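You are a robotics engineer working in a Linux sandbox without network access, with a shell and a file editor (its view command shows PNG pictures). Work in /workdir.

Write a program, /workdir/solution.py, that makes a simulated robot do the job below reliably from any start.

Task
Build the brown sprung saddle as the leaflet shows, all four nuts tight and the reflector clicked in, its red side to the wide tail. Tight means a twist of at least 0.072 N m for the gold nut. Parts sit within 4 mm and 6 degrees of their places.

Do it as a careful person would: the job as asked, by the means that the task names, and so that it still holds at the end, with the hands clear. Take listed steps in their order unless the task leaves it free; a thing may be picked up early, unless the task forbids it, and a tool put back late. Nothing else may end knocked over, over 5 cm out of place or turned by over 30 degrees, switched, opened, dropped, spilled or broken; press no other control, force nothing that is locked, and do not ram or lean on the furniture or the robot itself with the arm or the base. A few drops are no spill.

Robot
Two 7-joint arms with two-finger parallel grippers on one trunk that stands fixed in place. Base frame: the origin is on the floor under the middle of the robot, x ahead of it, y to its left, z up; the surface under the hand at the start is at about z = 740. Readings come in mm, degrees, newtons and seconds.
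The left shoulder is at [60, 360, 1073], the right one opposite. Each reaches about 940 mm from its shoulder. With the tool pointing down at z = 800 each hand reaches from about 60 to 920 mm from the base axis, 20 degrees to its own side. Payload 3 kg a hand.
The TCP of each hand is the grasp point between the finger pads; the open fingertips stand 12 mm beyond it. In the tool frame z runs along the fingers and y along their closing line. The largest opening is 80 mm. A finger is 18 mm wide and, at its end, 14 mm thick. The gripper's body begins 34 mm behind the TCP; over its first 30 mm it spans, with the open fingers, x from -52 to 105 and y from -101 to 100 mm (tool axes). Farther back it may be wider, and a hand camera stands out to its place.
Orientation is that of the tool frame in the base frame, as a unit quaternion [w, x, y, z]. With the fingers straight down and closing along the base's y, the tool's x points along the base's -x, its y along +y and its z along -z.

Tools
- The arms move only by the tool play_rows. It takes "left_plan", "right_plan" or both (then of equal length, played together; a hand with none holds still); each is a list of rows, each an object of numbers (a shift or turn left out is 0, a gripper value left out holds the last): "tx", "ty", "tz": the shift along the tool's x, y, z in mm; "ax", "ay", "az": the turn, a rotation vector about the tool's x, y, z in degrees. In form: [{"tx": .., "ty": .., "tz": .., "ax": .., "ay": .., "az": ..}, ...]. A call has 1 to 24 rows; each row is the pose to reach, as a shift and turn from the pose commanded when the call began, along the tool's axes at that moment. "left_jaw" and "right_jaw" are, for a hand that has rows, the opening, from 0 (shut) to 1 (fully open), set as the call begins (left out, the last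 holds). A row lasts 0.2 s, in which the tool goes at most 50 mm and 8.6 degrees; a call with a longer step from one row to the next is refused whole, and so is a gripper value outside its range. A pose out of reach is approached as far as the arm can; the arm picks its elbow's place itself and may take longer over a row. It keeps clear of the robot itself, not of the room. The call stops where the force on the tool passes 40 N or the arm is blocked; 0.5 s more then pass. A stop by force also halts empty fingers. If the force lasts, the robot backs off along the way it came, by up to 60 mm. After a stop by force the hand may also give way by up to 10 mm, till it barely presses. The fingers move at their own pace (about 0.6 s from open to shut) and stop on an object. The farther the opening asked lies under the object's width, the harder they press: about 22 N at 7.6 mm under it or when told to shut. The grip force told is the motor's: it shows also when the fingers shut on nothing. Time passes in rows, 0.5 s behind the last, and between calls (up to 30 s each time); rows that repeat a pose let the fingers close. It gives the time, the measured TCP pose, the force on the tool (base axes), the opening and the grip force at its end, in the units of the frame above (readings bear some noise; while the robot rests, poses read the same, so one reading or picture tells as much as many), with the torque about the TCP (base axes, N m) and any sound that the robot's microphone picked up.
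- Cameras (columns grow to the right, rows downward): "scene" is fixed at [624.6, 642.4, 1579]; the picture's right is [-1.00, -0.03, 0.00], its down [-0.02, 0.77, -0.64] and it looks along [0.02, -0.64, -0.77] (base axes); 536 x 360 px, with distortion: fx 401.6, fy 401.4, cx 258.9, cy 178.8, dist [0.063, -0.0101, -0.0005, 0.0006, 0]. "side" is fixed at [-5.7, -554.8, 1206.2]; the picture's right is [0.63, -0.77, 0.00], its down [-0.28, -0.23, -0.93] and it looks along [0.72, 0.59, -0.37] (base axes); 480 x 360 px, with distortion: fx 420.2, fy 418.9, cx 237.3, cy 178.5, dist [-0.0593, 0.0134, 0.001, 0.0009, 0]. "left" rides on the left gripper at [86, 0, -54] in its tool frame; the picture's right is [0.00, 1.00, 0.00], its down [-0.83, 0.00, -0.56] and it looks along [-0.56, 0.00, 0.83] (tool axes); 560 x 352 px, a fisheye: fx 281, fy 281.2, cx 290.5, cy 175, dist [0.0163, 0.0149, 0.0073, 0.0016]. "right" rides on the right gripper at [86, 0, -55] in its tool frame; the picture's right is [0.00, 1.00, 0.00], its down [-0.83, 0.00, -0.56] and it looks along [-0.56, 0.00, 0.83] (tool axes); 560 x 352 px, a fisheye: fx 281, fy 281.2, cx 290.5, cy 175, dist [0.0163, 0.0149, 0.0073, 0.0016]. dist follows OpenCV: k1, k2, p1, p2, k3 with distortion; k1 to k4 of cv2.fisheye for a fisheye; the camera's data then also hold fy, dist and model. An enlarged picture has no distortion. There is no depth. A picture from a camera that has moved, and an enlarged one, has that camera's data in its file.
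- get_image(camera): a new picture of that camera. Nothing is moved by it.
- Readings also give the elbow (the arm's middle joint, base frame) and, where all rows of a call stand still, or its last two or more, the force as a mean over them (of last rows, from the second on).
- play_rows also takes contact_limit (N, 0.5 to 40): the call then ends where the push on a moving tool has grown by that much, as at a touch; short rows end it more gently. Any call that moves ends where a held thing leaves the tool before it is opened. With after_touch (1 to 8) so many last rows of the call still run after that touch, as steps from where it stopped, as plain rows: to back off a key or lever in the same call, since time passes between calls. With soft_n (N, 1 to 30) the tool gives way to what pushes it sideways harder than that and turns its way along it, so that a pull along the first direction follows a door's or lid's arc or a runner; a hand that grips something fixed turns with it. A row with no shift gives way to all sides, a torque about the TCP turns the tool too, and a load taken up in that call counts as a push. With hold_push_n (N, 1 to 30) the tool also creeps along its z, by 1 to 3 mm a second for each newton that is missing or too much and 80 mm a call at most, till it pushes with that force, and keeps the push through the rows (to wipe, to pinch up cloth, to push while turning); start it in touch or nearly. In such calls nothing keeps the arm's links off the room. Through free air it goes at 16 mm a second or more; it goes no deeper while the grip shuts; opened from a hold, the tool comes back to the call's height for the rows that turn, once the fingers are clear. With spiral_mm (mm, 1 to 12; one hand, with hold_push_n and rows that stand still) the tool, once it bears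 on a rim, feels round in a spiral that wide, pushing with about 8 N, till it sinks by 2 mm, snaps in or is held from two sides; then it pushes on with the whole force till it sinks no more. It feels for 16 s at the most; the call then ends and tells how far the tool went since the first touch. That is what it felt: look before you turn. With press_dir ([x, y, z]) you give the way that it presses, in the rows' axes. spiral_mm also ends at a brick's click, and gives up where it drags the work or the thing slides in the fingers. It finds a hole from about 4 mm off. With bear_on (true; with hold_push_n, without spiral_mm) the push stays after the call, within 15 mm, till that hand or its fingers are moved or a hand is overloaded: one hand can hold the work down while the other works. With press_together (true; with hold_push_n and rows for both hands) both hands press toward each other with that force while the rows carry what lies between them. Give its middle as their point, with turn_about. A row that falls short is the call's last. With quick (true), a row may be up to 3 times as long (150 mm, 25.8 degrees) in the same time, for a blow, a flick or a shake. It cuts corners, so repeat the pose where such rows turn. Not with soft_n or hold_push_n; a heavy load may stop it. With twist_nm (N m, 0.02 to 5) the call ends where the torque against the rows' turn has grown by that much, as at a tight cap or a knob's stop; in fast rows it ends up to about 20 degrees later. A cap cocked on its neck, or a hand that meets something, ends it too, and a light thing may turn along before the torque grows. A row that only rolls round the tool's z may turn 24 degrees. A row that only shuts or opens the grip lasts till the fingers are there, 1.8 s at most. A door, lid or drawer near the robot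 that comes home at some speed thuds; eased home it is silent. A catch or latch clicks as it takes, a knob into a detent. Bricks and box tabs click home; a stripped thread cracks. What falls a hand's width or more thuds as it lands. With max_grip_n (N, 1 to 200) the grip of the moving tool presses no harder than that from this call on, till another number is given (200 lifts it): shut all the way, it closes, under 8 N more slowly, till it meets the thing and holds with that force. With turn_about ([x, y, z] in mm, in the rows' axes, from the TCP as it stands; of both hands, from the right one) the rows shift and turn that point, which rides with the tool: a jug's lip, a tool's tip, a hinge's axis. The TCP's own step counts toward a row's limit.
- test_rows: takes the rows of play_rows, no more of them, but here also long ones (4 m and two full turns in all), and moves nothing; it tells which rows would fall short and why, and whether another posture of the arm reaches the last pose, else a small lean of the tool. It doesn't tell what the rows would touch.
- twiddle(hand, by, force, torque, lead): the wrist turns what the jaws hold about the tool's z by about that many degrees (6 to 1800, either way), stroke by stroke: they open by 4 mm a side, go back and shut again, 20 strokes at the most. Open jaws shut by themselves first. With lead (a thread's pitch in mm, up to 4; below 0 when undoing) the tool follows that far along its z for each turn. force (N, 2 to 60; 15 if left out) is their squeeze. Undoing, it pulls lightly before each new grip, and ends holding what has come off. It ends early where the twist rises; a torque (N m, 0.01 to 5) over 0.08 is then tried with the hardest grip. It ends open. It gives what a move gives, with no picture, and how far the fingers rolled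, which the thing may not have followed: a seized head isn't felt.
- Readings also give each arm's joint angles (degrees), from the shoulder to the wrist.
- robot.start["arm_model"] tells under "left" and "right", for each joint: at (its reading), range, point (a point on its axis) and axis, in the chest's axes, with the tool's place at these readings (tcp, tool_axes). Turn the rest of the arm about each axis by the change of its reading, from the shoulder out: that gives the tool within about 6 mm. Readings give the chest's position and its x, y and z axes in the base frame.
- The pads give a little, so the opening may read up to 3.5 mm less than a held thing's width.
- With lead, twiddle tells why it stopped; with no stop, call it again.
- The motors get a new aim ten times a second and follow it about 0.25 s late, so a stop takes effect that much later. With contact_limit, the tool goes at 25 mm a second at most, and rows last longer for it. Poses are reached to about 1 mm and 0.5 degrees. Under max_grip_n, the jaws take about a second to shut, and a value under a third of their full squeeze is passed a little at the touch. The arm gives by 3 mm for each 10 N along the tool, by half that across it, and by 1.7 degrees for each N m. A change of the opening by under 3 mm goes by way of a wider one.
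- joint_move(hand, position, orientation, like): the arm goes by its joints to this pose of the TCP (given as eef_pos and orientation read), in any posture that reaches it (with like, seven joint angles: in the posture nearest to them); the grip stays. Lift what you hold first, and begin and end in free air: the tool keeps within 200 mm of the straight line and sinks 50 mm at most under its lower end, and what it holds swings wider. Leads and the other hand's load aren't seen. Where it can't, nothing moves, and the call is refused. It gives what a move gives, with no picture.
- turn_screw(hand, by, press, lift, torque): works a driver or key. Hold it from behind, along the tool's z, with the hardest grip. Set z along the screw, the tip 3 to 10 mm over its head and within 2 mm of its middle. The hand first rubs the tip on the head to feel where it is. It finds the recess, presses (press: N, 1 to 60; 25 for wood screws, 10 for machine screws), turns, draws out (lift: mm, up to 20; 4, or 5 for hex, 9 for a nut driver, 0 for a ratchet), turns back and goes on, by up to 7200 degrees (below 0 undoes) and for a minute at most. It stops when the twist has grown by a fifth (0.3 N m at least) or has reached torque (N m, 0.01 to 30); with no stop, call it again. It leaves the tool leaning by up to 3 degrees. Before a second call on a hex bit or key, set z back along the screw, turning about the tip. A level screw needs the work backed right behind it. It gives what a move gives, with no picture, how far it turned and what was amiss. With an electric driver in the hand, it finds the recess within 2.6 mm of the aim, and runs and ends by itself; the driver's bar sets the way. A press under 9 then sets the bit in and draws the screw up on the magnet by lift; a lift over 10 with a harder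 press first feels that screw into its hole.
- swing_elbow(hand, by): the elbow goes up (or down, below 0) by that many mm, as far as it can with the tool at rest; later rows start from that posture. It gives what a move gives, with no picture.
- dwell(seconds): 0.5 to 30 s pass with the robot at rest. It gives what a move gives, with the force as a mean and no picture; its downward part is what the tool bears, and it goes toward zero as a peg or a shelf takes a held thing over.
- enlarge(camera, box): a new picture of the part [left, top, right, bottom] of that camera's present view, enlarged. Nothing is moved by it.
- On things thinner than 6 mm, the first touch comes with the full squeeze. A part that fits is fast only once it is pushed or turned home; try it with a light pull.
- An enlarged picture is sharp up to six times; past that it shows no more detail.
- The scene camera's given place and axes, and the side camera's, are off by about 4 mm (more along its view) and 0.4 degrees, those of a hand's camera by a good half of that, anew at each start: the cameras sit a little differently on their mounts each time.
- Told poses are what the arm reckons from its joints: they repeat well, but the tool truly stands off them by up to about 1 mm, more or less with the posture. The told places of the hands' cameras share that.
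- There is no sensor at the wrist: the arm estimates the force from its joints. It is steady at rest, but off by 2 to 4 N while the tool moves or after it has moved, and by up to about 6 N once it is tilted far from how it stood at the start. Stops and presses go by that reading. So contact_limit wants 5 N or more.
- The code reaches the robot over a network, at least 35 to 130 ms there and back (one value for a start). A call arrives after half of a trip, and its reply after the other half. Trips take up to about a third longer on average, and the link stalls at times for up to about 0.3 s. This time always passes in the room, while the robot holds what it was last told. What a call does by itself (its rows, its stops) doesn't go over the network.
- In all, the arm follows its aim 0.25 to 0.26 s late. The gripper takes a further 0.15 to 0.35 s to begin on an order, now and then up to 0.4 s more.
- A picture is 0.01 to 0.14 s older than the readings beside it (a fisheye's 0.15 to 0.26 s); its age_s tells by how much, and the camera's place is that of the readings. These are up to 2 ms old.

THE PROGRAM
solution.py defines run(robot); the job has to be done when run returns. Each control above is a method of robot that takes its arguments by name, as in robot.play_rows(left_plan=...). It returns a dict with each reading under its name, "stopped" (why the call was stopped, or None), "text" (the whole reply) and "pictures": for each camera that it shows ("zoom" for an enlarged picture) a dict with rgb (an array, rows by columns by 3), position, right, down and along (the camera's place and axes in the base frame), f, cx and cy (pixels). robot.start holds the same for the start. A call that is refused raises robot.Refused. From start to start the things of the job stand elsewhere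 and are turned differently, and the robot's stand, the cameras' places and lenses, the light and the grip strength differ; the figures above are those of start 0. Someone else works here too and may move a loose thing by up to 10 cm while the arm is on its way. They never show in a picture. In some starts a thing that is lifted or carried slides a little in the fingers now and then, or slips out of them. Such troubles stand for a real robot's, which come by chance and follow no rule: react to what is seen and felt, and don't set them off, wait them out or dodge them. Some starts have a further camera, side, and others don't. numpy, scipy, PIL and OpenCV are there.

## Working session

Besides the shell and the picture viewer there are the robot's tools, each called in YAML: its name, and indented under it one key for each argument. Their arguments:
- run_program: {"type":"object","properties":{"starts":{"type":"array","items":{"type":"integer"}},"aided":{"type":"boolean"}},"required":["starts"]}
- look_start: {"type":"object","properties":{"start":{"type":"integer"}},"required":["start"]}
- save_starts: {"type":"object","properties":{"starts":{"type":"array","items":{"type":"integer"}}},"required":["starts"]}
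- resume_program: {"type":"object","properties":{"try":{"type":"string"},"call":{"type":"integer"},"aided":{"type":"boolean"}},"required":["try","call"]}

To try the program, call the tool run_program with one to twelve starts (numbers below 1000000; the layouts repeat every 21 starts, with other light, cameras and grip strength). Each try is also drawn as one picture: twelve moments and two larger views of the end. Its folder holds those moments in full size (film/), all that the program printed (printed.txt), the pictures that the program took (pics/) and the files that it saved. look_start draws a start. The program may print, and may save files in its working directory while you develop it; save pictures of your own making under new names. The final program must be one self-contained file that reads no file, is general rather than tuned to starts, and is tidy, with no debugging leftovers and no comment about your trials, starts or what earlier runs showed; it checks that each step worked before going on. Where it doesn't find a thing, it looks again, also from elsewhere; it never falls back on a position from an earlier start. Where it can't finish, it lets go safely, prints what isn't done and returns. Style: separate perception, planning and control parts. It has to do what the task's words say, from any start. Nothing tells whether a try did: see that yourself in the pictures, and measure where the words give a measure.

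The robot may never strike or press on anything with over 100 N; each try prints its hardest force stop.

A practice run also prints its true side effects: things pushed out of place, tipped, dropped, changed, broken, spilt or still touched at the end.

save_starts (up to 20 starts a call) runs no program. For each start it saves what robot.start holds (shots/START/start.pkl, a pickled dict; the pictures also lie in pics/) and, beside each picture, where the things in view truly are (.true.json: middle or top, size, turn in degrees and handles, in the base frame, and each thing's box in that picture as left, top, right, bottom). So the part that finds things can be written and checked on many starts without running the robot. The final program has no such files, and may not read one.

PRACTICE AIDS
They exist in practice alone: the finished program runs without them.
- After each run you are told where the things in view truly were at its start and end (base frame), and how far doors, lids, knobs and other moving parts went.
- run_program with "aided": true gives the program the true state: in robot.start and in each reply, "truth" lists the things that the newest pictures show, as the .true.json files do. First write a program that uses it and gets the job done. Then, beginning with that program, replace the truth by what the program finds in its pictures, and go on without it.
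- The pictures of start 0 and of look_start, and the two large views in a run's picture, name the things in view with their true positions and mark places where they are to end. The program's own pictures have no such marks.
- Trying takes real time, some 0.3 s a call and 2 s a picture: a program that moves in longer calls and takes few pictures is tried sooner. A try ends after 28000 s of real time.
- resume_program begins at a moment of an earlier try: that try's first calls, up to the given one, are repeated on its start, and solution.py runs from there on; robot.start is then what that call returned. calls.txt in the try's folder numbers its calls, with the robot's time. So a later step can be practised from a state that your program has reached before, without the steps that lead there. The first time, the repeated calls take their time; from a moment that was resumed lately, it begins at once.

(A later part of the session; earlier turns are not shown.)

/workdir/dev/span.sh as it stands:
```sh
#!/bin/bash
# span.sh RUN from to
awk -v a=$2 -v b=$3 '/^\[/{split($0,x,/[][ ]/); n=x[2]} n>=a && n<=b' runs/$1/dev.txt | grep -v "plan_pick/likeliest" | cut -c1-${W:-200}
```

```bash
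cd /workdir; for d in runs/00[5-9]* runs/01[0-4]*; do echo "## $d $(wc -l < $d/printed.txt)"; grep -il "twist\|twiddle" $d/solution.py; done; W=170 dev/span.sh 029_start46 300 420 | grep -v jaws | tail -32
```

```text
## runs/005_start5 72
## runs/006_start5 60
## runs/007_start1 0
## runs/007_start15 0
## runs/007_start2 0
## runs/008_start5 12
## runs/009_start5 57
## runs/010_start5 42
## runs/011_start5 38
runs/011_start5/solution.py
## runs/012_start5 29
runs/012_start5/solution.py
## runs/013_start5 39
## runs/014_start5 17
runs/014_start5/solution.py
        nut [ 751.2 -289.1  767.8] tilt 1 sup 0.77
[343 811s] #152 polished/<genexpr> 1s nut [ 751.2 -344.2  767.8] tilt 1 sup 0.70 moved [-0. -0.  0.]
[343 811s] #153 plan_pick/choose 0s [ 751.2 -344.2  767.8] cost 1.3 right lean 1 turn 112 str 612 griplean 0 skew 0 spare False
[345 817s] #154 fit_part/pick_up 0s nut [ 751.2 -343.7  767.9] tilt 1 sup 0.73 moved [0.  0.5 0.1]
[347 820s]    ease True short [-0.2 -0.4  0.3] F [-0.3, 1.3, 1.0] w 25.2
[353 828s] #155 fit_held/line_up 2s moved [ 0.9 -0.1 -0.8] axis [-0.  -0.1  0. ] nut [ 639.3 -129.1  921.7] tilt 0 sup 0.84
[353 828s] #156 fit_saddle/line_up 3s moved [-1.7 -1.2 -0.8] -1.8 sup 0.80 n 168
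[355 836s]     reply ["stopped in row 6 (right hand): the force on the tool changed by as much as was asked; the commanded pose now lies on the row's line, as far along a
[355 836s]    ease False short [0.1 0.1 6.2] F [1.2, 1.0, 2.6] w 12.3
[357 840s]    screw 120 step 8 got 120 T 0.14 F [2.0, 1.8, 2.1] w 12.3 off [-0.2 -0.4  0.5]
[359 843s] #157 plan_strokes/tighten 0s nut z 70.18 sweep 180 cost 1.7 right lean 0 turn 160 str 517
[363 850s] #158 fit_placed/tighten 0s nut [ 626.  -152.3  900.6] tilt 0 sup 0.69 moved [-0.  -0.2  0.9]
[365 855s]    ease True short [0.1 0.3 0.1] F [0.5, -0.9, 2.5] w 24.0
[367 859s]    screw 180 step 18 got 180 T 0.01 F [1.9, 1.5, -0.7] w 12.3 off [-0.2 -0.1 -0.6]
[370 866s]    screw 180 step 18 got 180 T -0.01 F [2.0, -0.8, 1.4] w 12.3 off [-0.2 -0.2  0. ]
[373 873s]    screw 180 step 18 got 180 T -0.01 F [0.3, 1.4, -0.1] w 12.3 off [ 0.5 -0.  -0.2]
[376 880s]    screw 180 step 18 got 180 T 0.06 F [1.5, 1.6, 1.7] w 12.3 off [ 0.1 -0.1 -0.6]
[378 883s] #159 plan_strokes/tighten 0s nut z 67.68 sweep 180 cost 1.8 right lean 0 turn 160 str 517
[383 892s] #160 fit_placed/tighten 0s nut [ 626.2 -152.8  898.1] tilt 0 sup 0.73 moved [ 0.2 -0.5  0.9]
[385 896s]    ease True short [-0.1 -0.  -0.5] F [0.4, -2.3, 0.8] w 24.3
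[387 900s]    screw 180 step 18 got 180 T 0.11 F [-0.7, -0.4, 1.0] w 12.3 off [-0.7  0.5 -0.6]
[390 907s]    screw 180 step 18 got 180 T 0.12 F [-1.4, 1.5, -1.4] w 12.3 off [-0.5  0.2 -0.1]
[393 914s]    screw 180 step 18 got 180 T 0.0 F [-1.1, 1.8, -0.4] w 12.3 off [ 0.  -0.1 -0.1]
[396 921s]    screw 180 step 18 got 180 T 0.04 F [1.3, 0.9, 1.1] w 12.3 off [-0.5  0.1 -0.2]
[398 925s] #161 plan_strokes/tighten 0s nut z 65.18 sweep 120 cost 3.5 right lean 0 turn 100 str 517
[402 931s] #162 fit_placed/tighten 0s nut [ 626.  -152.6  895. ] tilt 0 sup 0.72 moved [-0.2  0.1  0.3]
[404 936s]    ease True short [0.3 0.  0.1] F [0.5, 0.0, 2.1] w 23.7
[406 939s]    screw 120 step 18 got 120 T 0.01 F [0.2, 0.1, 0.5] w 12.3 off [ 0.6 -0.5  0. ]
[409 944s]    screw 120 step 18 got 120 T -0.08 F [2.4, 1.2, 0.4] w 12.3 off [ 0.5 -0.7 -0.1]
[412 951s]    screw 120 step 18 got 120 T 0.06 F [0.7, -2.8, 0.5] w 12.3 off [ 0.2 -0.6  0. ]
[415 956s]    screw 120 step 18 got 120 T 0.03 F [-1.4, -2.1, 0.4] w 12.3 off [ 0.1 -0.7  0.6]
[418 966s]    screw 120 step 7.5 got 120 T 0.07 F [-0.4, -0.7, 0.5] w 12.3 off [ 0.2 -0.6  0.2]
```

```bash
cd /workdir; for d in runs/011_start5 runs/012_start5 runs/013_start5 runs/014_start5; do echo "## $d"; cut -c1-260 $d/printed.txt; done
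```

```text
## runs/011_start5
down t 201.2 [553.8, -140.1, 797.4] F [-0.5, 1.2, 2.6] T [-0.05, -0.02, 0.13] w 32.2 g 0.0 ['stops so far: 1, the hardest at 42 N', 'stopped in row 3 (right hand): the force on the tool passed its limit at 42 N (the readings are from after the stop); the comma
grip t 203.2 [554.7, -141.6, 798.3] F [-0.1, -0.4, 6.1] T [0.42, 0.08, 0.14] w 0.0 g 28.5 ['stops so far: 1, the hardest at 42 N']
    gold nut [550.0, -140.0, 768.0] -90.0 0 [764.0, 772.0] 
    gold nut [550.0, -195.0, 768.0] -73.0 0 [764.0, 772.0] 
    gold nut [602.0, -140.0, 768.0] -56.0 0 [764.0, 772.0] 
    gold nut [602.0, -195.0, 768.0] -39.0 0 [764.0, 772.0] 
saddle [540.0, 50.0, 825.0] -90.0 0
touch t 211.7 [480.3, -4.5, 909.2] F [0.4, -0.5, 1.6] T [0.13, -0.04, 0.13] w 0.0 g 28.8 ['stops so far: 1, the hardest at 42 N', 'stopped in row 6 (right hand): the force on the tool changed']
[]
tw t 213.8 [480.4, -4.6, 909.2] F [1.2, -0.2, 0.8] T [0.06, 0.12, 0.05] w 0.0 g 28.2 ['stops so far: 1, the hardest at 42 N', 'fingers rolled: 0.0', 'strokes: 0', 'stopped: the jaws are shut, and hold nothing']
yaw [ 0.3 -0.2 -0.1]
[]
saddle [540.0, 50.0, 825.0] -90.0 0
down t 220.3 [549.9, -194.5, 778.5] F [0.6, 0.1, 2.1] T [-0.03, 0.1, 0.06] w 31.9 g 0.1 ['stops so far: 1, the hardest at 42 N']
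grip t 222.2 [550.0, -194.7, 778.5] F [0.3, -0.9, 1.8] T [0.08, 0.01, -0.01] w 12.0 g 38.3 ['stops so far: 1, the hardest at 42 N']
    gold nut [550.0, -140.0, 768.0] -90.0 0 [764.0, 772.0] 
    gold nut [549.0, -195.0, 934.0] -73.0 0 [930.0, 938.0] 
    gold nut [602.0, -140.0, 768.0] -56.0 0 [764.0, 772.0] 
    gold nut [602.0, -195.0, 768.0] -39.0 0 [764.0, 772.0] 
saddle [540.0, 50.0, 825.0] -90.0 0
touch t 231.3 [598.5, 16.6, 910.6] F [-0.3, 0.3, 2.7] T [-0.01, 0.03, 0.06] w 12.0 g 38.0 ['stops so far: 1, the hardest at 42 N', 'stopped in row 6 (right hand): the force on the tool changed']
[{'name': 'gold nut', 'centre': [598.0, 17.0, 900.0], 'size': [17.0, 17.0, 8.0], 'yaw': -90.0, 'tilt': 0, 'foot_top_z': [896.0, 904.0]}]
tw t 280.8 [598.0, 16.4, 908.6] F [1.1, 0.3, 0.3] T [0.01, 0.15, -0.02] w 20.4 g 0.1 ['stops so far: 1, the hardest at 42 N', 'fingers rolled: 720.0', 'strokes: 6']
yaw [ 0.1  0.1 -0.9]
[{'name': 'gold nut', 'centre': [598.0, 17.0, 898.0], 'size': [17.0, 17.0, 8.0], 'yaw': -91.0, 'tilt': 0, 'foot_top_z': [894.0, 902.0]}]
saddle [540.0, 50.0, 825.0] -90.0 0
tw t 331.6 [597.8, 16.1, 906.3] F [1.1, 0.5, 1.1] T [-0.02, 0.07, 0.1] w 21.6 g 0.0 ['stops so far: 1, the hardest at 42 N', 'fingers rolled: 720.0', 'strokes: 6']
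yaw [-0.1 -0.2 -2.4]
[{'name': 'gold nut', 'centre': [598.0, 16.0, 895.0], 'size': [17.0, 17.0, 8.0], 'yaw': -92.0, 'tilt': 0, 'foot_top_z': [891.0, 899.0]}]
saddle [540.0, 49.0, 825.0] -90.0 0
tw t 384.8 [597.8, 15.7, 907.4] F [0.3, 0.6, 0.5] T [0.0, 0.02, 0.04] w 21.6 g 0.2 ['stops so far: 1, the hardest at 42 N', 'fingers rolled: 720.0', 'strokes: 6']
yaw [-0.1 -0.5 -3.2]
[{'name': 'gold nut', 'centre': [598.0, 16.0, 893.0], 'size': [17.0, 17.0, 8.0], 'yaw': -91.0, 'tilt': 0, 'foot_top_z': [889.0, 897.0]}]
saddle [541.0, 49.0, 825.0] -90.0 0
tw t 408.8 [597.8, 14.8, 906.6] F [0.4, 0.7, 1.4] T [-0.1, 0.04, -0.01] w 21.6 g 0.0 ['stops so far: 1, the hardest at 42 N', 'fingers rolled: 63.0', 'strokes: 3', 'stopped: the twist at the wrist rose to the torque asked for']
yaw [-0.4 -0.4 85.8]
[{'name': 'gold nut', 'centre': [598.0, 16.0, 893.0], 'size': [17.0, 17.0, 8.0], 'yaw': -122.0, 'tilt': 0, 'foot_top_z': [889.0, 897.0]}]
saddle [541.0, 49.0, 825.0] -90.0 0
## runs/012_start5
down t 389.0 [597.5, 16.3, 903.1] F [0.6, 0.5, 2.1] T [0.03, 0.08, 0.06] w 21.6 g 0.1 ['stops so far: 1, the hardest at 42 N']
      [([598.0, 16.0, 893.0], -91.0), ([541.0, 49.0, 825.0], -90.0)]
tw 0.03 t 401.0 [597.6, 16.3, 903.3] F [0.4, -0.1, 1.4] T [0.09, -0.02, 0.12] w 21.6 g 0.1 ['stops so far: 1, the hardest at 42 N', 'fingers rolled: 0.0', 'strokes: 2', 'stopped: the twist at the wrist rose to the torque asked for']
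     yaw [  0.    0.1 -60.9]
      [([598.0, 16.0, 893.0], -91.0), ([541.0, 49.0, 825.0], -90.0)]
tw 0.05 t 419.0 [597.6, 16.3, 903.4] F [0.6, 0.4, 0.8] T [0.03, 0.05, 0.15] w 21.6 g 0.0 ['stops so far: 1, the hardest at 42 N', 'fingers rolled: 2.0', 'strokes: 2', 'stopped: the twist at the wrist rose to the torque asked for']
     yaw [ -0.1   0.  -62.3]
      [([598.0, 16.0, 893.0], -92.0), ([541.0, 49.0, 825.0], -90.0)]
tw 0.08 t 431.6 [597.7, 16.3, 903.2] F [0.8, 1.0, -0.1] T [-0.06, 0.02, 0.07] w 21.6 g 0.1 ['stops so far: 1, the hardest at 42 N', 'fingers rolled: 1.0', 'strokes: 2', 'stopped: the twist at the wrist rose to the torque asked for']
     yaw [ -0.1  -0.1 -67.6]
      [([598.0, 16.0, 893.0], -97.0), ([541.0, 49.0, 825.0], -90.0)]
tw 0.1 t 445.7 [598.6, 16.7, 903.5] F [-0.2, 1.0, 0.6] T [-0.08, 0.03, 0.06] w 21.6 g 0.0 ['stops so far: 1, the hardest at 42 N', 'fingers rolled: 60.0', 'strokes: 1']
     yaw [  0.   -0.1 -82.6]
      [([599.0, 16.0, 893.0], -114.0), ([541.0, 49.0, 825.0], -90.0)]
tw 0.1 t 459.9 [598.9, 16.6, 904.0] F [-0.3, -0.6, 0.9] T [0.04, 0.02, 0.02] w 21.6 g 0.7 ['stops so far: 1, the hardest at 42 N', 'fingers rolled: 60.0', 'strokes: 1']
     yaw [ -0.1  -0.3 -87.7]
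      [([599.0, 16.0, 893.0], -128.0), ([541.0, 49.0, 825.0], -90.0)]
tw 0.15 t 490.7 [600.6, 14.7, 903.2] F [0.7, -2.9, 1.2] T [0.1, 0.1, 0.09] w 42.6 g 0.1 ['stops so far: 1, the hardest at 42 N', 'fingers rolled: 47.0', 'strokes: 2', 'stopped: the twist at the wrist rose to the torque asked for']
     yaw [ -0.4  -0.1 -90.6]
      [([601.0, 15.0, 893.0], -133.0), ([543.0, 48.0, 825.0], -90.0)]
tw 0.2 t 506.0 [601.2, 14.9, 903.3] F [1.5, 1.1, 0.9] T [-0.11, 0.15, 0.04] w 22.7 g 0.1 ['stops so far: 1, the hardest at 42 N', 'fingers rolled: 60.0', 'strokes: 1']
     yaw [ -0.4  -0.4 -89.4]
      [([602.0, 16.0, 893.0], -135.0), ([543.0, 48.0, 825.0], -89.0)]
tw 0.3 t 520.5 [601.0, 14.5, 903.3] F [1.5, 0.5, 0.8] T [0.04, 0.11, 0.04] w 22.7 g 0.1 ['stops so far: 1, the hardest at 42 N', 'fingers rolled: 60.0', 'strokes: 1']
     yaw [ -0.4  -0.3 -88.5]
      [([602.0, 16.0, 893.0], -136.0), ([543.0, 48.0, 825.0], -89.0)]
tw 0.45 t 534.0 [601.2, 14.3, 903.4] F [0.5, -0.2, 0.6] T [0.13, 0.05, -0.01] w 28.0 g 0.3 ['stops so far: 1, the hardest at 42 N', 'fingers rolled: 60.0', 'strokes: 1']
     yaw [ -0.5  -0.1 -87.7]
      [([602.0, 16.0, 893.0], -136.0), ([543.0, 48.0, 825.0], -89.0)]
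## runs/013_start5
back 12.7 [0.05, 0.11, 0.08] [([599.0, 16.0, 893.0], -77.0), ([541.0, 49.0, 825.0], -90.0)]
0 8.0 [-0.01, -0.02, 0.09] 12.0 [([599.0, 16.0, 893.0], -82.0), ([541.0, 49.0, 825.0], -90.0)] []
1 3.1 [0.1, -0.05, 0.13] 12.0  []
2 -2.3 [-0.04, -0.09, 0.12] 12.0 [([599.0, 16.0, 893.0], -92.0), ([541.0, 49.0, 825.0], -90.0)] []
3 -7.2 [-0.03, 0.04, 0.1] 12.0  []
4 -11.9 [-0.08, 0.02, 0.15] 12.0 [([599.0, 16.0, 893.0], -102.0), ([541.0, 49.0, 825.0], -90.0)] []
5 -17.1 [-0.24, 0.1, 0.18] 12.0  []
6 -22.3 [-0.12, -0.01, 0.21] 12.0 [([599.0, 16.0, 893.0], -112.0), ([541.0, 49.0, 825.0], -90.0)] []
7 -27.1 [0.01, -0.03, 0.15] 12.0  []
8 -32.2 [-0.06, -0.04, 0.16] 12.0 [([599.0, 16.0, 893.0], -122.0), ([541.0, 49.0, 825.0], -90.0)] []
9 -36.8 [0.06, -0.09, 0.19] 12.0  []
10 -41.9 [-0.02, 0.16, 0.22] 12.0 [([599.0, 16.0, 893.0], -132.0), ([541.0, 49.0, 825.0], -90.0)] []
11 -46.9 [-0.02, 0.03, 0.2] 12.0  []
12 -52.0 [-0.02, 0.08, 0.23] 12.0 [([599.0, 16.0, 893.0], -141.0), ([541.0, 49.0, 825.0], -90.0)] []
13 -57.0 [0.06, 0.09, 0.23] 12.0  []
14 -61.7 [-0.18, 0.13, 0.22] 12.0 [([599.0, 16.0, 893.0], -150.0), ([541.0, 49.0, 825.0], -90.0)] []
[([599.0, 16.0, 893.0], -150.0), ([541.0, 49.0, 825.0], -90.0)]
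down t 420.9 [410.3, -129.9, 783.8] F [0.5, 0.3, 2.9] T [-0.11, -0.04, 0.1] w 80.1 g 0.1 []
grip t 422.9 [410.2, -129.9, 783.9] F [0.2, -0.6, 1.4] T [0.15, 0.12, 0.14] w 55.4 g 38.2 []
saddle [541.0, 49.0, 825.0] -90.0 0
[([599.0, 16.0, 893.0], -150.0), ([434.0, 49.0, 863.0], -89.0), ([541.0, 49.0, 825.0], -90.0)]
press10 t 433.1 [433.0, 48.7, 870.5] F [-1.9, 1.6, 0.5] T [0.06, 0.09, 0.04] w 55.4 g 38.4 ['stopped in row 4 (right hand): the force on the tool changed']
[([599.0, 16.0, 893.0], -150.0), ([433.0, 49.0, 859.0], -90.0), ([541.0, 49.0, 825.0], -90.0)]
press18 t 435.0 [433.0, 48.9, 862.0] F [-2.7, 0.7, 3.9] T [-0.07, 0.06, 0.0] w 55.4 g 38.0 ['heard: snap', 'stopped in row 7 (right hand): the force on the tool changed']
[([599.0, 16.0, 893.0], -150.0), ([433.0, 49.0, 850.0], -90.0), ([541.0, 49.0, 825.0], -90.0)]
press28 t 436.7 [433.0, 48.7, 862.0] F [-3.8, -0.4, 1.4] T [-0.03, -0.04, 0.17] w 55.4 g 38.2 ['stopped in row 6 (right hand): the force on the tool changed']
[([599.0, 16.0, 893.0], -150.0), ([433.0, 49.0, 850.0], -89.0), ([541.0, 49.0, 825.0], -90.0)]
pull t 438.4 [433.7, 48.5, 864.3] F [-2.7, 0.9, -0.6] T [-0.08, 0.12, 0.11] w 55.4 g 37.8 ['heard: pop']
[([599.0, 16.0, 893.0], -150.0), ([434.0, 49.0, 853.0], -90.0), ([541.0, 49.0, 825.0], -90.0)]
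[([599.0, 16.0, 893.0], -150.0), ([433.0, 49.0, 851.0], -91.0), ([541.0, 49.0, 825.0], -90.0)]
down t 448.0 [601.9, -139.7, 778.2] F [0.3, 0.8, 0.7] T [-0.01, 0.07, 0.04] w 28.0 g 0.0 []
grip t 449.9 [601.7, -139.6, 778.3] F [1.1, -0.1, 1.1] T [-0.06, 0.12, 0.03] w 12.0 g 38.3 []
saddle [541.0, 49.0, 825.0] -90.0 0
touch t 458.1 [480.7, -6.0, 910.6] F [1.3, 1.6, 1.9] T [-0.13, 0.1, 0.08] w 12.0 g 37.9 ['stopped in row 5 (right hand): the force on the tool changed']
stroke 460.2 462.6 [0.05, 0.11, 0.09] 12.0 22.1 [481.3  -5.9 910.8] 20.3 [([599.0, 16.0, 893.0], -151.0), ([481.0, -6.0, 900.0], 111.0), ([433.0, 50.0, 851.0], -91.0), ([541.0, 49.0, 825.0], -90.0)]
stroke 464.8 467.3 [-0.03, 0.23, 0.14] 12.0 22.1 [481.1  -5.  910. ] 20.4 [([598.0, 16.0, 893.0], -151.0), ([480.0, -5.0, 900.0], -10.0), ([433.0, 50.0, 851.0], -91.0), ([540.0, 49.0, 825.0], -91.0)]
stroke 469.7 472.7 [-0.04, 0.25, -0.08] 12.0 22.1 [482.   -5.9 909.6] 20.2 [([598.0, 16.0, 893.0], -151.0), ([479.0, -5.0, 899.0], -131.0), ([432.0, 51.0, 851.0], -91.0), ([540.0, 49.0, 825.0], -91.0)]
stroke 474.7 477.2 [-0.1, 0.17, 0.06] 12.0 22.1 [480.7  -5.6 909.3] 20.5 [([597.0, 16.0, 893.0], -151.0), ([479.0, -5.0, 899.0], 109.0), ([432.0, 50.0, 851.0], -91.0), ([540.0, 49.0, 825.0], -91.0)]
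stroke 479.4 482.4 [-0.13, 0.25, 0.06] 12.0 22.1 [481.2  -5.3 909. ] 20.1 [([597.0, 16.0, 893.0], -151.0), ([478.0, -5.0, 898.0], -11.0), ([431.0, 51.0, 851.0], -91.0), ([539.0, 49.0, 825.0], -91.0)]
## runs/014_start5
0.03 nut 29.0 tool -0.8 -> -6.0 Tz 0.08 0.11 w 12.3 stopped in row 3 (right hand): the torque grew by the amount [([598.0, 16.0, 893.0], 23.0), ([541.0, 49.0, 825.0], -90.0)] []
0.05 nut 23.0 tool -6.9 -> -67.2 Tz 0.12 0.03 w 12.3  [([599.0, 16.0, 893.0], -37.0), ([541.0, 49.0, 825.0], -90.0)] []
0.08 nut -37.0 tool -6.4 -> -31.4 Tz 0.08 0.03 w 12.0 stopped in row 6 (right hand): the torque grew by the amount [([599.0, 16.0, 893.0], -61.0), ([541.0, 49.0, 825.0], -90.0)] []
0.05 nut -61.0 tool -30.9 -> -31.6 Tz 0.06 0.09 w 12.0 stopped in row 2 (right hand): the torque grew by the amount [([599.0, 16.0, 893.0], -62.0), ([541.0, 49.0, 825.0], -90.0)] []
0.08 nut -62.0 tool -32.0 -> -91.9 Tz 0.14 0.09 w 12.0  [([599.0, 16.0, 893.0], -122.0), ([541.0, 49.0, 825.0], -90.0)] []
0.08 nut -122.0 tool -32.0 -> -32.6 Tz 0.03 0.13 w 12.0 stopped in row 2 (right hand): the torque grew by the amount [([598.0, 15.0, 893.0], -122.0), ([540.0, 49.0, 825.0], -90.0)] []
0.1 nut -122.0 tool -32.2 -> -34.1 Tz 0.13 0.0 w 12.0 stopped in row 2 (right hand): the torque grew by the amount [([598.0, 15.0, 893.0], -124.0), ([540.0, 49.0, 825.0], -90.0)] []
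0.1 nut -124.0 tool -34.1 -> -34.3 Tz 0.11 0.04 w 12.0 stopped in row 2 (right hand): the torque grew by the amount [([598.0, 15.0, 893.0], -124.0), ([540.0, 49.0, 825.0], -90.0)] []
0.12 nut -124.0 tool -33.8 -> -35.5 Tz 0.09 0.1 w 12.0 stopped in row 2 (right hand): the torque grew by the amount [([598.0, 15.0, 893.0], -126.0), ([540.0, 49.0, 825.0], -90.0)] []
0.14 nut -126.0 tool -36.1 -> -40.7 Tz 0.02 0.11 w 12.0 stopped in row 3 (right hand): the torque grew by the amount [([598.0, 15.0, 893.0], -130.0), ([540.0, 49.0, 825.0], -90.0)] []
0.16 nut -130.0 tool -39.8 -> -41.7 Tz -0.03 0.14 w 12.0 stopped in row 2 (right hand): the torque grew by the amount [([598.0, 15.0, 893.0], -132.0), ([540.0, 49.0, 825.0], -90.0)] []
0.2 nut -132.0 tool -41.7 -> -70.7 Tz 0.11 0.13 w 12.0 stopped in row 7 (right hand): the torque grew by the amount [([598.0, 15.0, 893.0], -160.0), ([540.0, 49.0, 825.0], -90.0)] []
0.25 nut -160.0 tool -10.0 -> -16.8 Tz 0.17 -0.01 w 12.0 stopped in row 3 (right hand): the torque grew by the amount [([598.0, 15.0, 893.0], -166.0), ([540.0, 48.0, 825.0], -90.0)] []
0.3 nut -166.0 tool -16.2 -> -20.9 Tz 0.05 0.09 w 12.0 stopped in row 3 (right hand): the torque grew by the amount [([598.0, 15.0, 893.0], -171.0), ([541.0, 48.0, 825.0], -91.0)] []
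0.4 nut -171.0 tool -20.9 -> -27.8 Tz -0.03 -0.05 w 12.0 stopped in row 3 (right hand): the torque grew by the amount [([598.0, 15.0, 893.0], -177.0), ([541.0, 48.0, 825.0], -91.0)] []
0.5 nut -177.0 tool -26.9 -> -33.9 Tz -0.01 0.06 w 12.0 stopped in row 3 (right hand): the torque grew by the amount [([598.0, 15.0, 893.0], 178.0), ([541.0, 48.0, 825.0], -91.0)] []
0.7 nut 178.0 tool -32.0 -> -92.4 Tz 0.04 -0.05 w 12.3  [([598.0, 14.0, 893.0], 175.0), ([541.0, 48.0, 825.0], -91.0)] []
```

```bash
cd /workdir && wc -l src/*.py && grep -n "def tighten" -A75 src/44_job.py && grep -n "def run_strokes" -A60 src/*.py
```

```text
    82 src/00_head.py
   150 src/10_model.py
   295 src/12_things.py
   207 src/20_view.py
   132 src/24_scene.py
   251 src/26_find.py
   429 src/30_plan.py
   133 src/40_arm.py
   129 src/42_crew.py
   286 src/44_job.py
  2094 total
220:    def tighten(self, nut):
221-        """Runs a nut down its stud until a fresh grip can hardly turn it any more."""
222-        scene = self.scene
223-        for _ in range(20):
224-            strokes = plan_strokes(self.arms, scene, nut, self.shunned)
225-            if strokes is None:
226-                raise Trouble("no hand can turn it")
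227-            arm, place = strokes.arm, scene.saddle @ nut.at
228-            views = self.views_over(arm, place @ strokes.grip, 0, [place[:3, 3]])
229-            seen = fit_placed(NUT, place, views, scene.screens(nut))
230-            if seen.support < 0.8 * NUT.doubtful:
231-                scene.fitted.remove(nut)
232-                scene.loose.append(scene.fallen(seen))
233-                raise Trouble("it has not stayed on its stud")
234-            off = (seen.at - place)[:3, 3]
235-            scene.saddle = shifted(scene.saddle, off * (1, 1, 0))
236-            nut.at = pose(nut.at[:3, 3] + UP * off[2] * (abs(off[2]) > 1.2)) @ spin(heading((inverse(scene.saddle) @ seen.at)[:3, 0]))
237-            turned, stopped = self.run_strokes(nut, strokes, pose(seen.at[:3, 3]) @ spin(heading(seen.at[:3, 0])))
238-            if stopped and turned < 20:
239-                if nut.at[2, 3] < NUT_SEAT + 1.2:
240-                    return
241-                self.shunned.append(place @ strokes.grip)
242-        raise Trouble("it does not come tight")
243-
244-    def run_strokes(self, nut, strokes, axis):
245-        """One run of strokes on a nut; tells how far it turned, and whether its twist stopped the hand."""
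246-        arm, start, turned, stopped = strokes.arm, axis @ strokes.grip, 0.0, False
247-        brisk = 18 if strokes.upright else 8
248-        arm.follow([raised(start, arm.aim[2, 3] - start[2, 3])], NUT_GAPE + 2)
249-        if arm.ease(start) or arm.ease(start):
250-            while not stopped and turned < strokes.total:
251-                if turned and arm.screw(axis, -strokes.sweep, brisk, opening=NUT_GAPE) != -strokes.sweep:
252-                    break
253-                arm.set_jaws(0)
254-                if not gripped(arm.width, NUT.widths[0]):
255-                    break
256-                left = nut.at[2, 3] - NUT_SEAT
257-                step, twist = (4, 0.2) if left < 0.1 else (7.5, 0.2) if left < 0.9 else (brisk, 0.35)
258-                got = arm.screw(axis, strokes.sweep, step, PITCH, twist_nm=twist)
259-                nut.at = nut.at @ screwed(got)
260-                turned, stopped = turned + got, got < strokes.sweep
261-            arm.set_jaws(NUT_GAPE)
262-        if not turned and not stopped:
263-            self.shunned.append(start)
264-        self.withdraw(arm)
265-        return turned, stopped
266-
267-    def finish(self):
268-        """Lets go of whatever is still held, and takes both hands clear."""
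269-        for step in [self.recover] * (self.scene is not None) + [functools.partial(self.park, arm) for arm in self.arms]:
270-            try:
271-                step()
272-            except (Trouble, self.robot.Refused) as trouble:
273-                print(f"clearing the hands: {trouble}")
274-
275-
276-def run(robot):
277-    builder = Builder(robot)
278-    steps = [(kind, seat) for kind in KINDS for seat in kind.seats]
279-    try:
280-        builder.find_work()
281-        while steps and builder.install(*steps[0]):
282-            steps.pop(0)
283-    except (Trouble, robot.Refused) as trouble:
284-        print(trouble)
285-    builder.finish()
286-    print("Not done: " + ", ".join(kind.name for kind, _ in steps) if steps else "The saddle is built.")
src/44_job.py:244:    def run_strokes(self, nut, strokes, axis):
src/44_job.py-245-        """One run of strokes on a nut; tells how far it turned, and whether its twist stopped the hand."""
src/44_job.py-246-        arm, start, turned, stopped = strokes.arm, axis @ strokes.grip, 0.0, False
src/44_job.py-247-        brisk = 18 if strokes.upright else 8
src/44_job.py-248-        arm.follow([raised(start, arm.aim[2, 3] - start[2, 3])], NUT_GAPE + 2)
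src/44_job.py-249-        if arm.ease(start) or arm.ease(start):
src/44_job.py-250-            while not stopped and turned < strokes.total:
src/44_job.py-251-                if turned and arm.screw(axis, -strokes.sweep, brisk, opening=NUT_GAPE) != -strokes.sweep:
src/44_job.py-252-                    break
src/44_job.py-253-                arm.set_jaws(0)
src/44_job.py-254-                if not gripped(arm.width, NUT.widths[0]):
src/44_job.py-255-                    break
src/44_job.py-256-                left = nut.at[2, 3] - NUT_SEAT
src/44_job.py-257-                step, twist = (4, 0.2) if left < 0.1 else (7.5, 0.2) if left < 0.9 else (brisk, 0.35)
src/44_job.py-258-                got = arm.screw(axis, strokes.sweep, step, PITCH, twist_nm=twist)
src/44_job.py-259-                nut.at = nut.at @ screwed(got)
src/44_job.py-260-                turned, stopped = turned + got, got < strokes.sweep
src/44_job.py-261-            arm.set_jaws(NUT_GAPE)
src/44_job.py-262-        if not turned and not stopped:
src/44_job.py-263-            self.shunned.append(start)
src/44_job.py-264-        self.withdraw(arm)
src/44_job.py-265-        return turned, stopped
src/44_job.py-266-
src/44_job.py-267-    def finish(self):
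src/44_job.py-268-        """Lets go of whatever is still held, and takes both hands clear."""
src/44_job.py-269-        for step in [self.recover] * (self.scene is not None) + [functools.partial(self.park, arm) for arm in self.arms]:
src/44_job.py-270-            try:
src/44_job.py-271-                step()
src/44_job.py-272-            except (Trouble, self.robot.Refused) as trouble:
src/44_job.py-273-                print(f"clearing the hands: {trouble}")
src/44_job.py-274-
src/44_job.py-275-
src/44_job.py-276-def run(robot):
src/44_job.py-277-    builder = Builder(robot)
src/44_job.py-278-    steps = [(kind, seat) for kind in KINDS for seat in kind.seats]
src/44_job.py-279-    try:
src/44_job.py-280-        builder.find_work()
src/44_job.py-281-        while steps and builder.install(*steps[0]):
src/44_job.py-282-            steps.pop(0)
src/44_job.py-283-    except (Trouble, robot.Refused) as trouble:
src/44_job.py-284-        print(trouble)
src/44_job.py-285-    builder.finish()
src/44_job.py-286-    print("Not done: " + ", ".join(kind.name for kind, _ in steps) if steps else "The saddle is built.")
```

```bash
cd /workdir && cat dev/tight.py && python3 dev/tight.py 029 | head -80
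```

```text
import sys,re,glob
for f in sorted(glob.glob(f'runs/{sys.argv[1]}_*/dev.txt')):
    out=[];cur=None
    for l in open(f):
        if '=========' in l:
            if cur: out.append(' '.join(cur))
            cur=[] if ' nut ' in l else None
        m=re.search(r'screw (\d+) step (\S+) got (\S+) T (\S+)',l)
        if m and cur is not None and m[2] in('4','7.5'): cur.append((f'{m[3]}/{m[1]}!' if m[1]!=m[3] else m[1])+('s' if m[2]=='4' else ''))
    print(f.split('/')[1],' | '.join(out))
029_start46 60 60 60 43/60! 120s 3/120!s 4/60!s | 120 44/120!s 4/180!s | 60 60 60 18/60! 3/60!s | 60 60 43/60! 39/60! 60s 5/60!s 4/60!s
029_start47 120 40/120!s 3/120!s | 72/180! 9/120!s | 60 60 60 34/60! 8/60!s | 60 60 60 49/60! 7/60!s
029_start48 110/180! 1/120!s | 110/180! 11/60!s | 60 60 60 42/60! 3/60!s | 25/60! 60 36/60! 60 60s 7/60!s 4/60!s
029_start54 72/180! 5/120!s | 132/180! 4/60!s | 60 60 60 19/60! 2/60!s | 60 60 60 60 15/60!s 1/60!s
029_start55 60 60 60 34/60! 2/180!s | 120 70/120! 3/120!s | 60 60 60 10/60! 4/60!s | 60 60 20/60! 60 11/60!s 2/60!s
029_start56 86/180! 8/60!s | 120 14/120!s 1/180!s | 60 60 60 60 60s 60s 60s 60s 60s 60s 35/60!s 3/60!s | 60 60 60s 60s 60s 60s 60s 60s 60s 60s 39/60!s 2/60!s
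029_start58 180 60s 60s 3/60!s 4/60!s | 120 17/120! 25/120!s 13/120!s | 60 60 60 60 60s 60s 4/60!s 60s 3/60!s 6/60!s | 60 60 60 60 12/60!s 25/60!s 16/60!s
029_start60 112/180! 3/60!s | 71/180! 20/180!s 65/120!s 2/180!s | 60 60 27/60! 25/60! 30/60! 3/60!s | 60 60 60 60 60s 60s 60s 60s 60s 60s 48/60!s 3/60!s
029_start61 60 60 60 24/60! 4/60!s | 130/180! 1/60!s | 60 60 42/60! 10/60! | 60 60 60 41/60! 15/60!s
029_start62 60 60 60 60 4/60!s | 77/180! 3/120!s | 60 60 60 20/60! 7/60!s | 60 60 60 13/60! 5/60!s
029_start63 39/180! 37/60! 29/120!s 3/60!s | 115/180! 14/180!s | 60 60 54/60! 12/60! | 60 60 60 58/60! 13/60!s
029_start78 120 37/120!s 1/180!s | 103/180! 2/60!s | 60 60 60 49/60! 3/60!s | 60 60 60 59/60! 1/60!s
```

```bash
cd /workdir && cat src/40_arm.py && cat dev/lib.py | head -80 && grep -n "NUT" src/00_head.py src/12_things.py | head -30
```

```text
# ======================================================================================================================
# Control
# ======================================================================================================================

class Trouble(Exception):
    """A step has not gone as planned."""


def told(picture):
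    """The camera's pose as the picture's data give it."""
    return pose(picture["position"], rotvec(np.c_[picture["right"], picture["down"], picture["along"]]))


def rows_for(start, poses):
    """The poses as rows of shifts and turns from the start."""
    rows, last = [], np.zeros(3)
    for step in inverse(start) @ np.array(poses):
        turn = rotvec(step)
        last = turn - 360 * unit(turn) if turn @ last < -90 ** 2 else turn
        rows.append(dict(zip(("tx", "ty", "tz", "ax", "ay", "az"), np.round(np.r_[step[:3, 3], last], 3).tolist())))
    return rows


class Arm:
    """One arm with its gripper and its camera. Its aim is the pose that it was last sent to; at is where it reads to be."""

    def __init__(self, robot, name):
        self.robot, self.name = robot, name
        self.reach = Reach(np.add(robot.start["chest position"], robot.start["arm_model"][name]["point"][0]))
        self.camera = robot.start["pictures"][name]
        self.mount, self.parked = MOUNT, False
        self.held, self.span = None, 0.0  # the part in the fingers, in the tool's frame, and its width there
        self.aim = told(self.camera) @ inverse(MOUNT)
        self._bias = robot.start[f"{name}_eef_pos"] - self.aim[:3, 3]
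        self._read(robot.start)
        self.posture, self.trail = self.joints, [self.aim]

    def _read(self, reply):
        turn = Rotation.from_quat(np.roll(reply[f"{self.name}_orientation"], -1)).as_matrix()
        self.at = pose(reply[f"{self.name}_eef_pos"] - self._bias, turn)
        self.joints = np.array(reply[f"{self.name}_joint angles"])
        self.width, self.heard = reply[f"{self.name}_gripper_width"], reply["text"].partition("heard:")[2].split("\n")[0]

    def play(self, poses, opening=None, **limits):
        """Takes the tool through the poses, a row each; tells whether it came to the last one."""
        jaw = {} if opening is None else {f"{self.name}_jaw": float(min(opening / WIDEST, 1))}
        for first in range(0, len(poses), 24):
            some = poses[first:first + 24]
            reply = self.robot.play_rows(**{f"{self.name}_plan": rows_for(self.aim, some)}, **jaw, **limits)
            self._read(reply)
            came = not reply["stopped"] and distance(self.at, some[-1]) < 12 and twist_between(self.at, some[-1]) < 4
            self.aim = some[-1] if came else self.at
            self.trail = (self.trail + some[:1 + np.argmin([distance(self.at, T) for T in some])])[-5:]
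            if self.held and self.width < self.span - 5.5:
                raise Slip(self)
            if not came:
                return False
        return True

    def follow(self, corners, opening=None, rest=0):
        """Goes briskly from corner to corner, and stays at the last for some rows."""
        poses = []
        for start, goal in zip([self.aim] + corners, corners):
            poses += self.reach.path(start, goal, 45) + [goal]
        return self.play(poses + corners[-1:] * rest, opening)

    def is_wound_up(self):
        """Whether the joints that roll have drifted far from the first posture."""
        return np.abs(self.joints - self.posture)[[0, 2, 4]].max() > 100

    def unwind(self):
        """Rises, and goes by its joints to its parking place in the first posture."""
        goal = self.reach.parking
        self.follow([self.reach.pulled_in(raised(self.aim, max(0.0, goal[2, 3] - self.aim[2, 3])))])
        self._read(self.robot.joint_move(hand=self.name, position=(goal[:3, 3] + self._bias).tolist(), like=self.posture.tolist(),
                                         orientation=np.roll(Rotation.from_matrix(goal[:3, :3]).as_quat(), 1).tolist()))
        self.aim = self.at

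    def ease(self, goal, force=12):
        """Goes slowly to the goal, unless it touches something."""
        return self.play(self.reach.path(self.aim, goal, 5), contact_limit=force)

    def set_jaws(self, opening):
        self.play([self.aim], opening)

    def screw(self, axis, by, step, lead=0.0, opening=None, **limits):
        """Turns the tool clockwise about the z of the axis frame, sinking by the lead for each turn; tells how far it got."""
        start, angles = self.aim, np.linspace(0, by, int(np.ceil(abs(by) / step)) + 1)[opening is None:]
        poses = [axis @ pose((0, 0, -lead * a / 360), (0, 0, -a)) @ inverse(axis) @ start for a in angles]
        if self.play(poses, opening, **limits):
            return by
        return by / 2 + wrapped(-rotvec(self.at @ inverse(start)) @ axis[:3, 2] - by / 2)

    def look(self, points=None, box=None):
        """An enlarged view of some points, or of a box in the camera's picture."""
        size = np.array(self.camera["rgb"].shape[1::-1])
        if box is None:
            pixels = Lens(self.aim @ self.mount, self.camera).pixels(points)
            box = [pixels.min(0), pixels.max(0)]
        low, high = np.reshape(box, (2, 2))
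        box = np.r_[np.clip(low, 0, size - 40), np.clip(np.maximum(high, low + 40), 40, size)]
        reply = self.robot.enlarge(camera=self.name, box=np.rint(box).astype(int).tolist())
        picture = reply["pictures"]["zoom"]
        tool = told(picture) @ inverse(MOUNT)
        off = tool @ inverse(self.aim)
        share = 0.6 if distance(tool, self.aim) < 1.2 else 1.0
        self.aim = nudged(self.aim, share * np.r_[(tool - self.aim)[:3, 3], rotvec(off)])
        return View(tool @ self.mount, picture, self.screens(tool))

    def screens(self, tool):
        """What the hand and its load hide from its camera when it stands at a pose."""
        return [(hand_shape(round(self.width)), tool)] + ([(self.held.kind.bulk, tool @ self.held.at)] if self.held else [])

    def own(self, view):
        """One of this arm's views, told in the tool's frame."""
        return View(self.mount, view.picture, [(view.screens[0][0], pose())])

    def calibrate(self):
        """Finds how the camera sits on the hand; tells whether the open fingers showed clearly."""
        fit = find_mount([View(MOUNT, self.look(box=FINGERS_BOX).picture)])
        if fit.support > 0.7:
            self.mount = fit.at
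        return fit.support > 0.7


class Slip(Trouble):
    """A part has left the fingers; that is felt a few rows late."""

    def __init__(self, arm):
        super().__init__("it has slipped out of the fingers")
        self.part, arm.held = Part(arm.held.kind, arm.trail[0] @ arm.held.at, 0.0), None
import glob,sys,os
sys.path.insert(0,os.path.dirname(__file__))
for _f in sorted(glob.glob('/workdir/src/*.py')): exec(compile(open(_f).read(),_f,'exec'))
from mont import mont
from data import load
np.set_printoptions(precision=2,suppress=True,linewidth=170)
def told(pic): return pose(pic['position'],np.c_[pic['right'],pic['down'],pic['along']])
def overlay(view,items,screens=(),scale=1):
    im=cv2.resize(view.rgb[:,:,::-1],None,fx=scale,fy=scale,interpolation=cv2.INTER_CUBIC)
    for shape,at in items:
        P,_,_,K=shape.contour(carry(inverse(at),view.eye))
        if not len(P): continue
        P=carry(at,P); s=view.sees(P,screens)
        for (u,v),k in zip((view.pixels(P[s])+.5)*scale-.5,K[s]):
            cv2.circle(im,(int(u*16),int(v*16)),14,[(0,255,0),(255,0,255),(0,255,255),(255,255,0),(0,0,255),(0,0,255)][k],-1,cv2.LINE_AA,4)
    return im
NAMES={'wide coil spring':WIDE_SPRING,'slim coil spring':SLIM_SPRING,'large spring cap':LARGE_CAP,'small spring cap':SMALL_CAP,'rail frame':RAIL,'gold nut':NUT,'tail reflector':REFLECTOR}
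def judge(p,T,c=np.zeros(3)):
    at=p.at[:3,3]+(p.at[:3,:3]@[-2.5,0,6] if p.kind is RAIL else 0)
    T=[t for t in T if t['name'] in NAMES]
    t=min(T,key=lambda t:np.linalg.norm(at-t['centre'])); e=at-t['centre']; tilt=angle(p.at[:3,2],UP)
    if p.kind.look==SHINY: tilt=min(tilt,180-tilt)
    ok='FALSE' if np.linalg.norm(e)>15 else 'KIND' if NAMES[t['name']] is not p.kind else 'POSE' if np.linalg.norm(e)>3.5 or abs(tilt-(min(t['tilt'],180-t['tilt']) if p.kind.look==SHINY else t['tilt']))>8 else 'ok'
    y=''
    if p.kind in (RAIL,REFLECTOR,NUT) and ok!='FALSE' and tilt<45:
        y=wrapped(heading(p.at[:3,0])-t['yaw']-90,60 if p.kind is NUT else 360); ok=ok if abs(y)<8 else 'YAW'; y=f'dyaw {y:.1f}'
    return ok,t,f"{ok:5s} {p.kind.name:11s} sup {p.support:.2f} sc {getattr(p,'score',0):.2f} at {(p.at[:3,3]-c).round()} "+('' if ok=='FALSE' else f"err {e.round(1)} tilt {tilt:.0f}/{t['tilt']} {y}")
import pickle
exec(open('/workdir/dev/frozen.py').read())
class Run:
    def __init__(s,d):
        d=f'/workdir/runs/{d}' if os.path.isdir(f'/workdir/runs/{d}') else glob.glob(f'/workdir/runs/{d}*')[0]
        vars(s).update(pickle.load(open(d+'/log.pkl','rb')))
    def __getitem__(s,k): return thaw(s.log[k],s.pics)
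src/12_things.py:7:PITCH, THREAD_START, NUT_SEAT = 1.25, 70.6, 63.0  # a nut's middle when it meets its stud, and when it is home
src/12_things.py:250:        super().__init__("nut", nut_shape(), 8.7, [((0, 0, 0), 4), ((0, 180, 0), 4)], holds, [(x, y, NUT_SEAT) for x, y in STUDS])
src/12_things.py:294:RAIL, NUT, REFLECTOR = Rail(), Nut(), Reflector()
src/12_things.py:295:KINDS = [WIDE_SPRING, SLIM_SPRING, LARGE_CAP, SMALL_CAP, RAIL, NUT, REFLECTOR]  # in the leaflet's order
```

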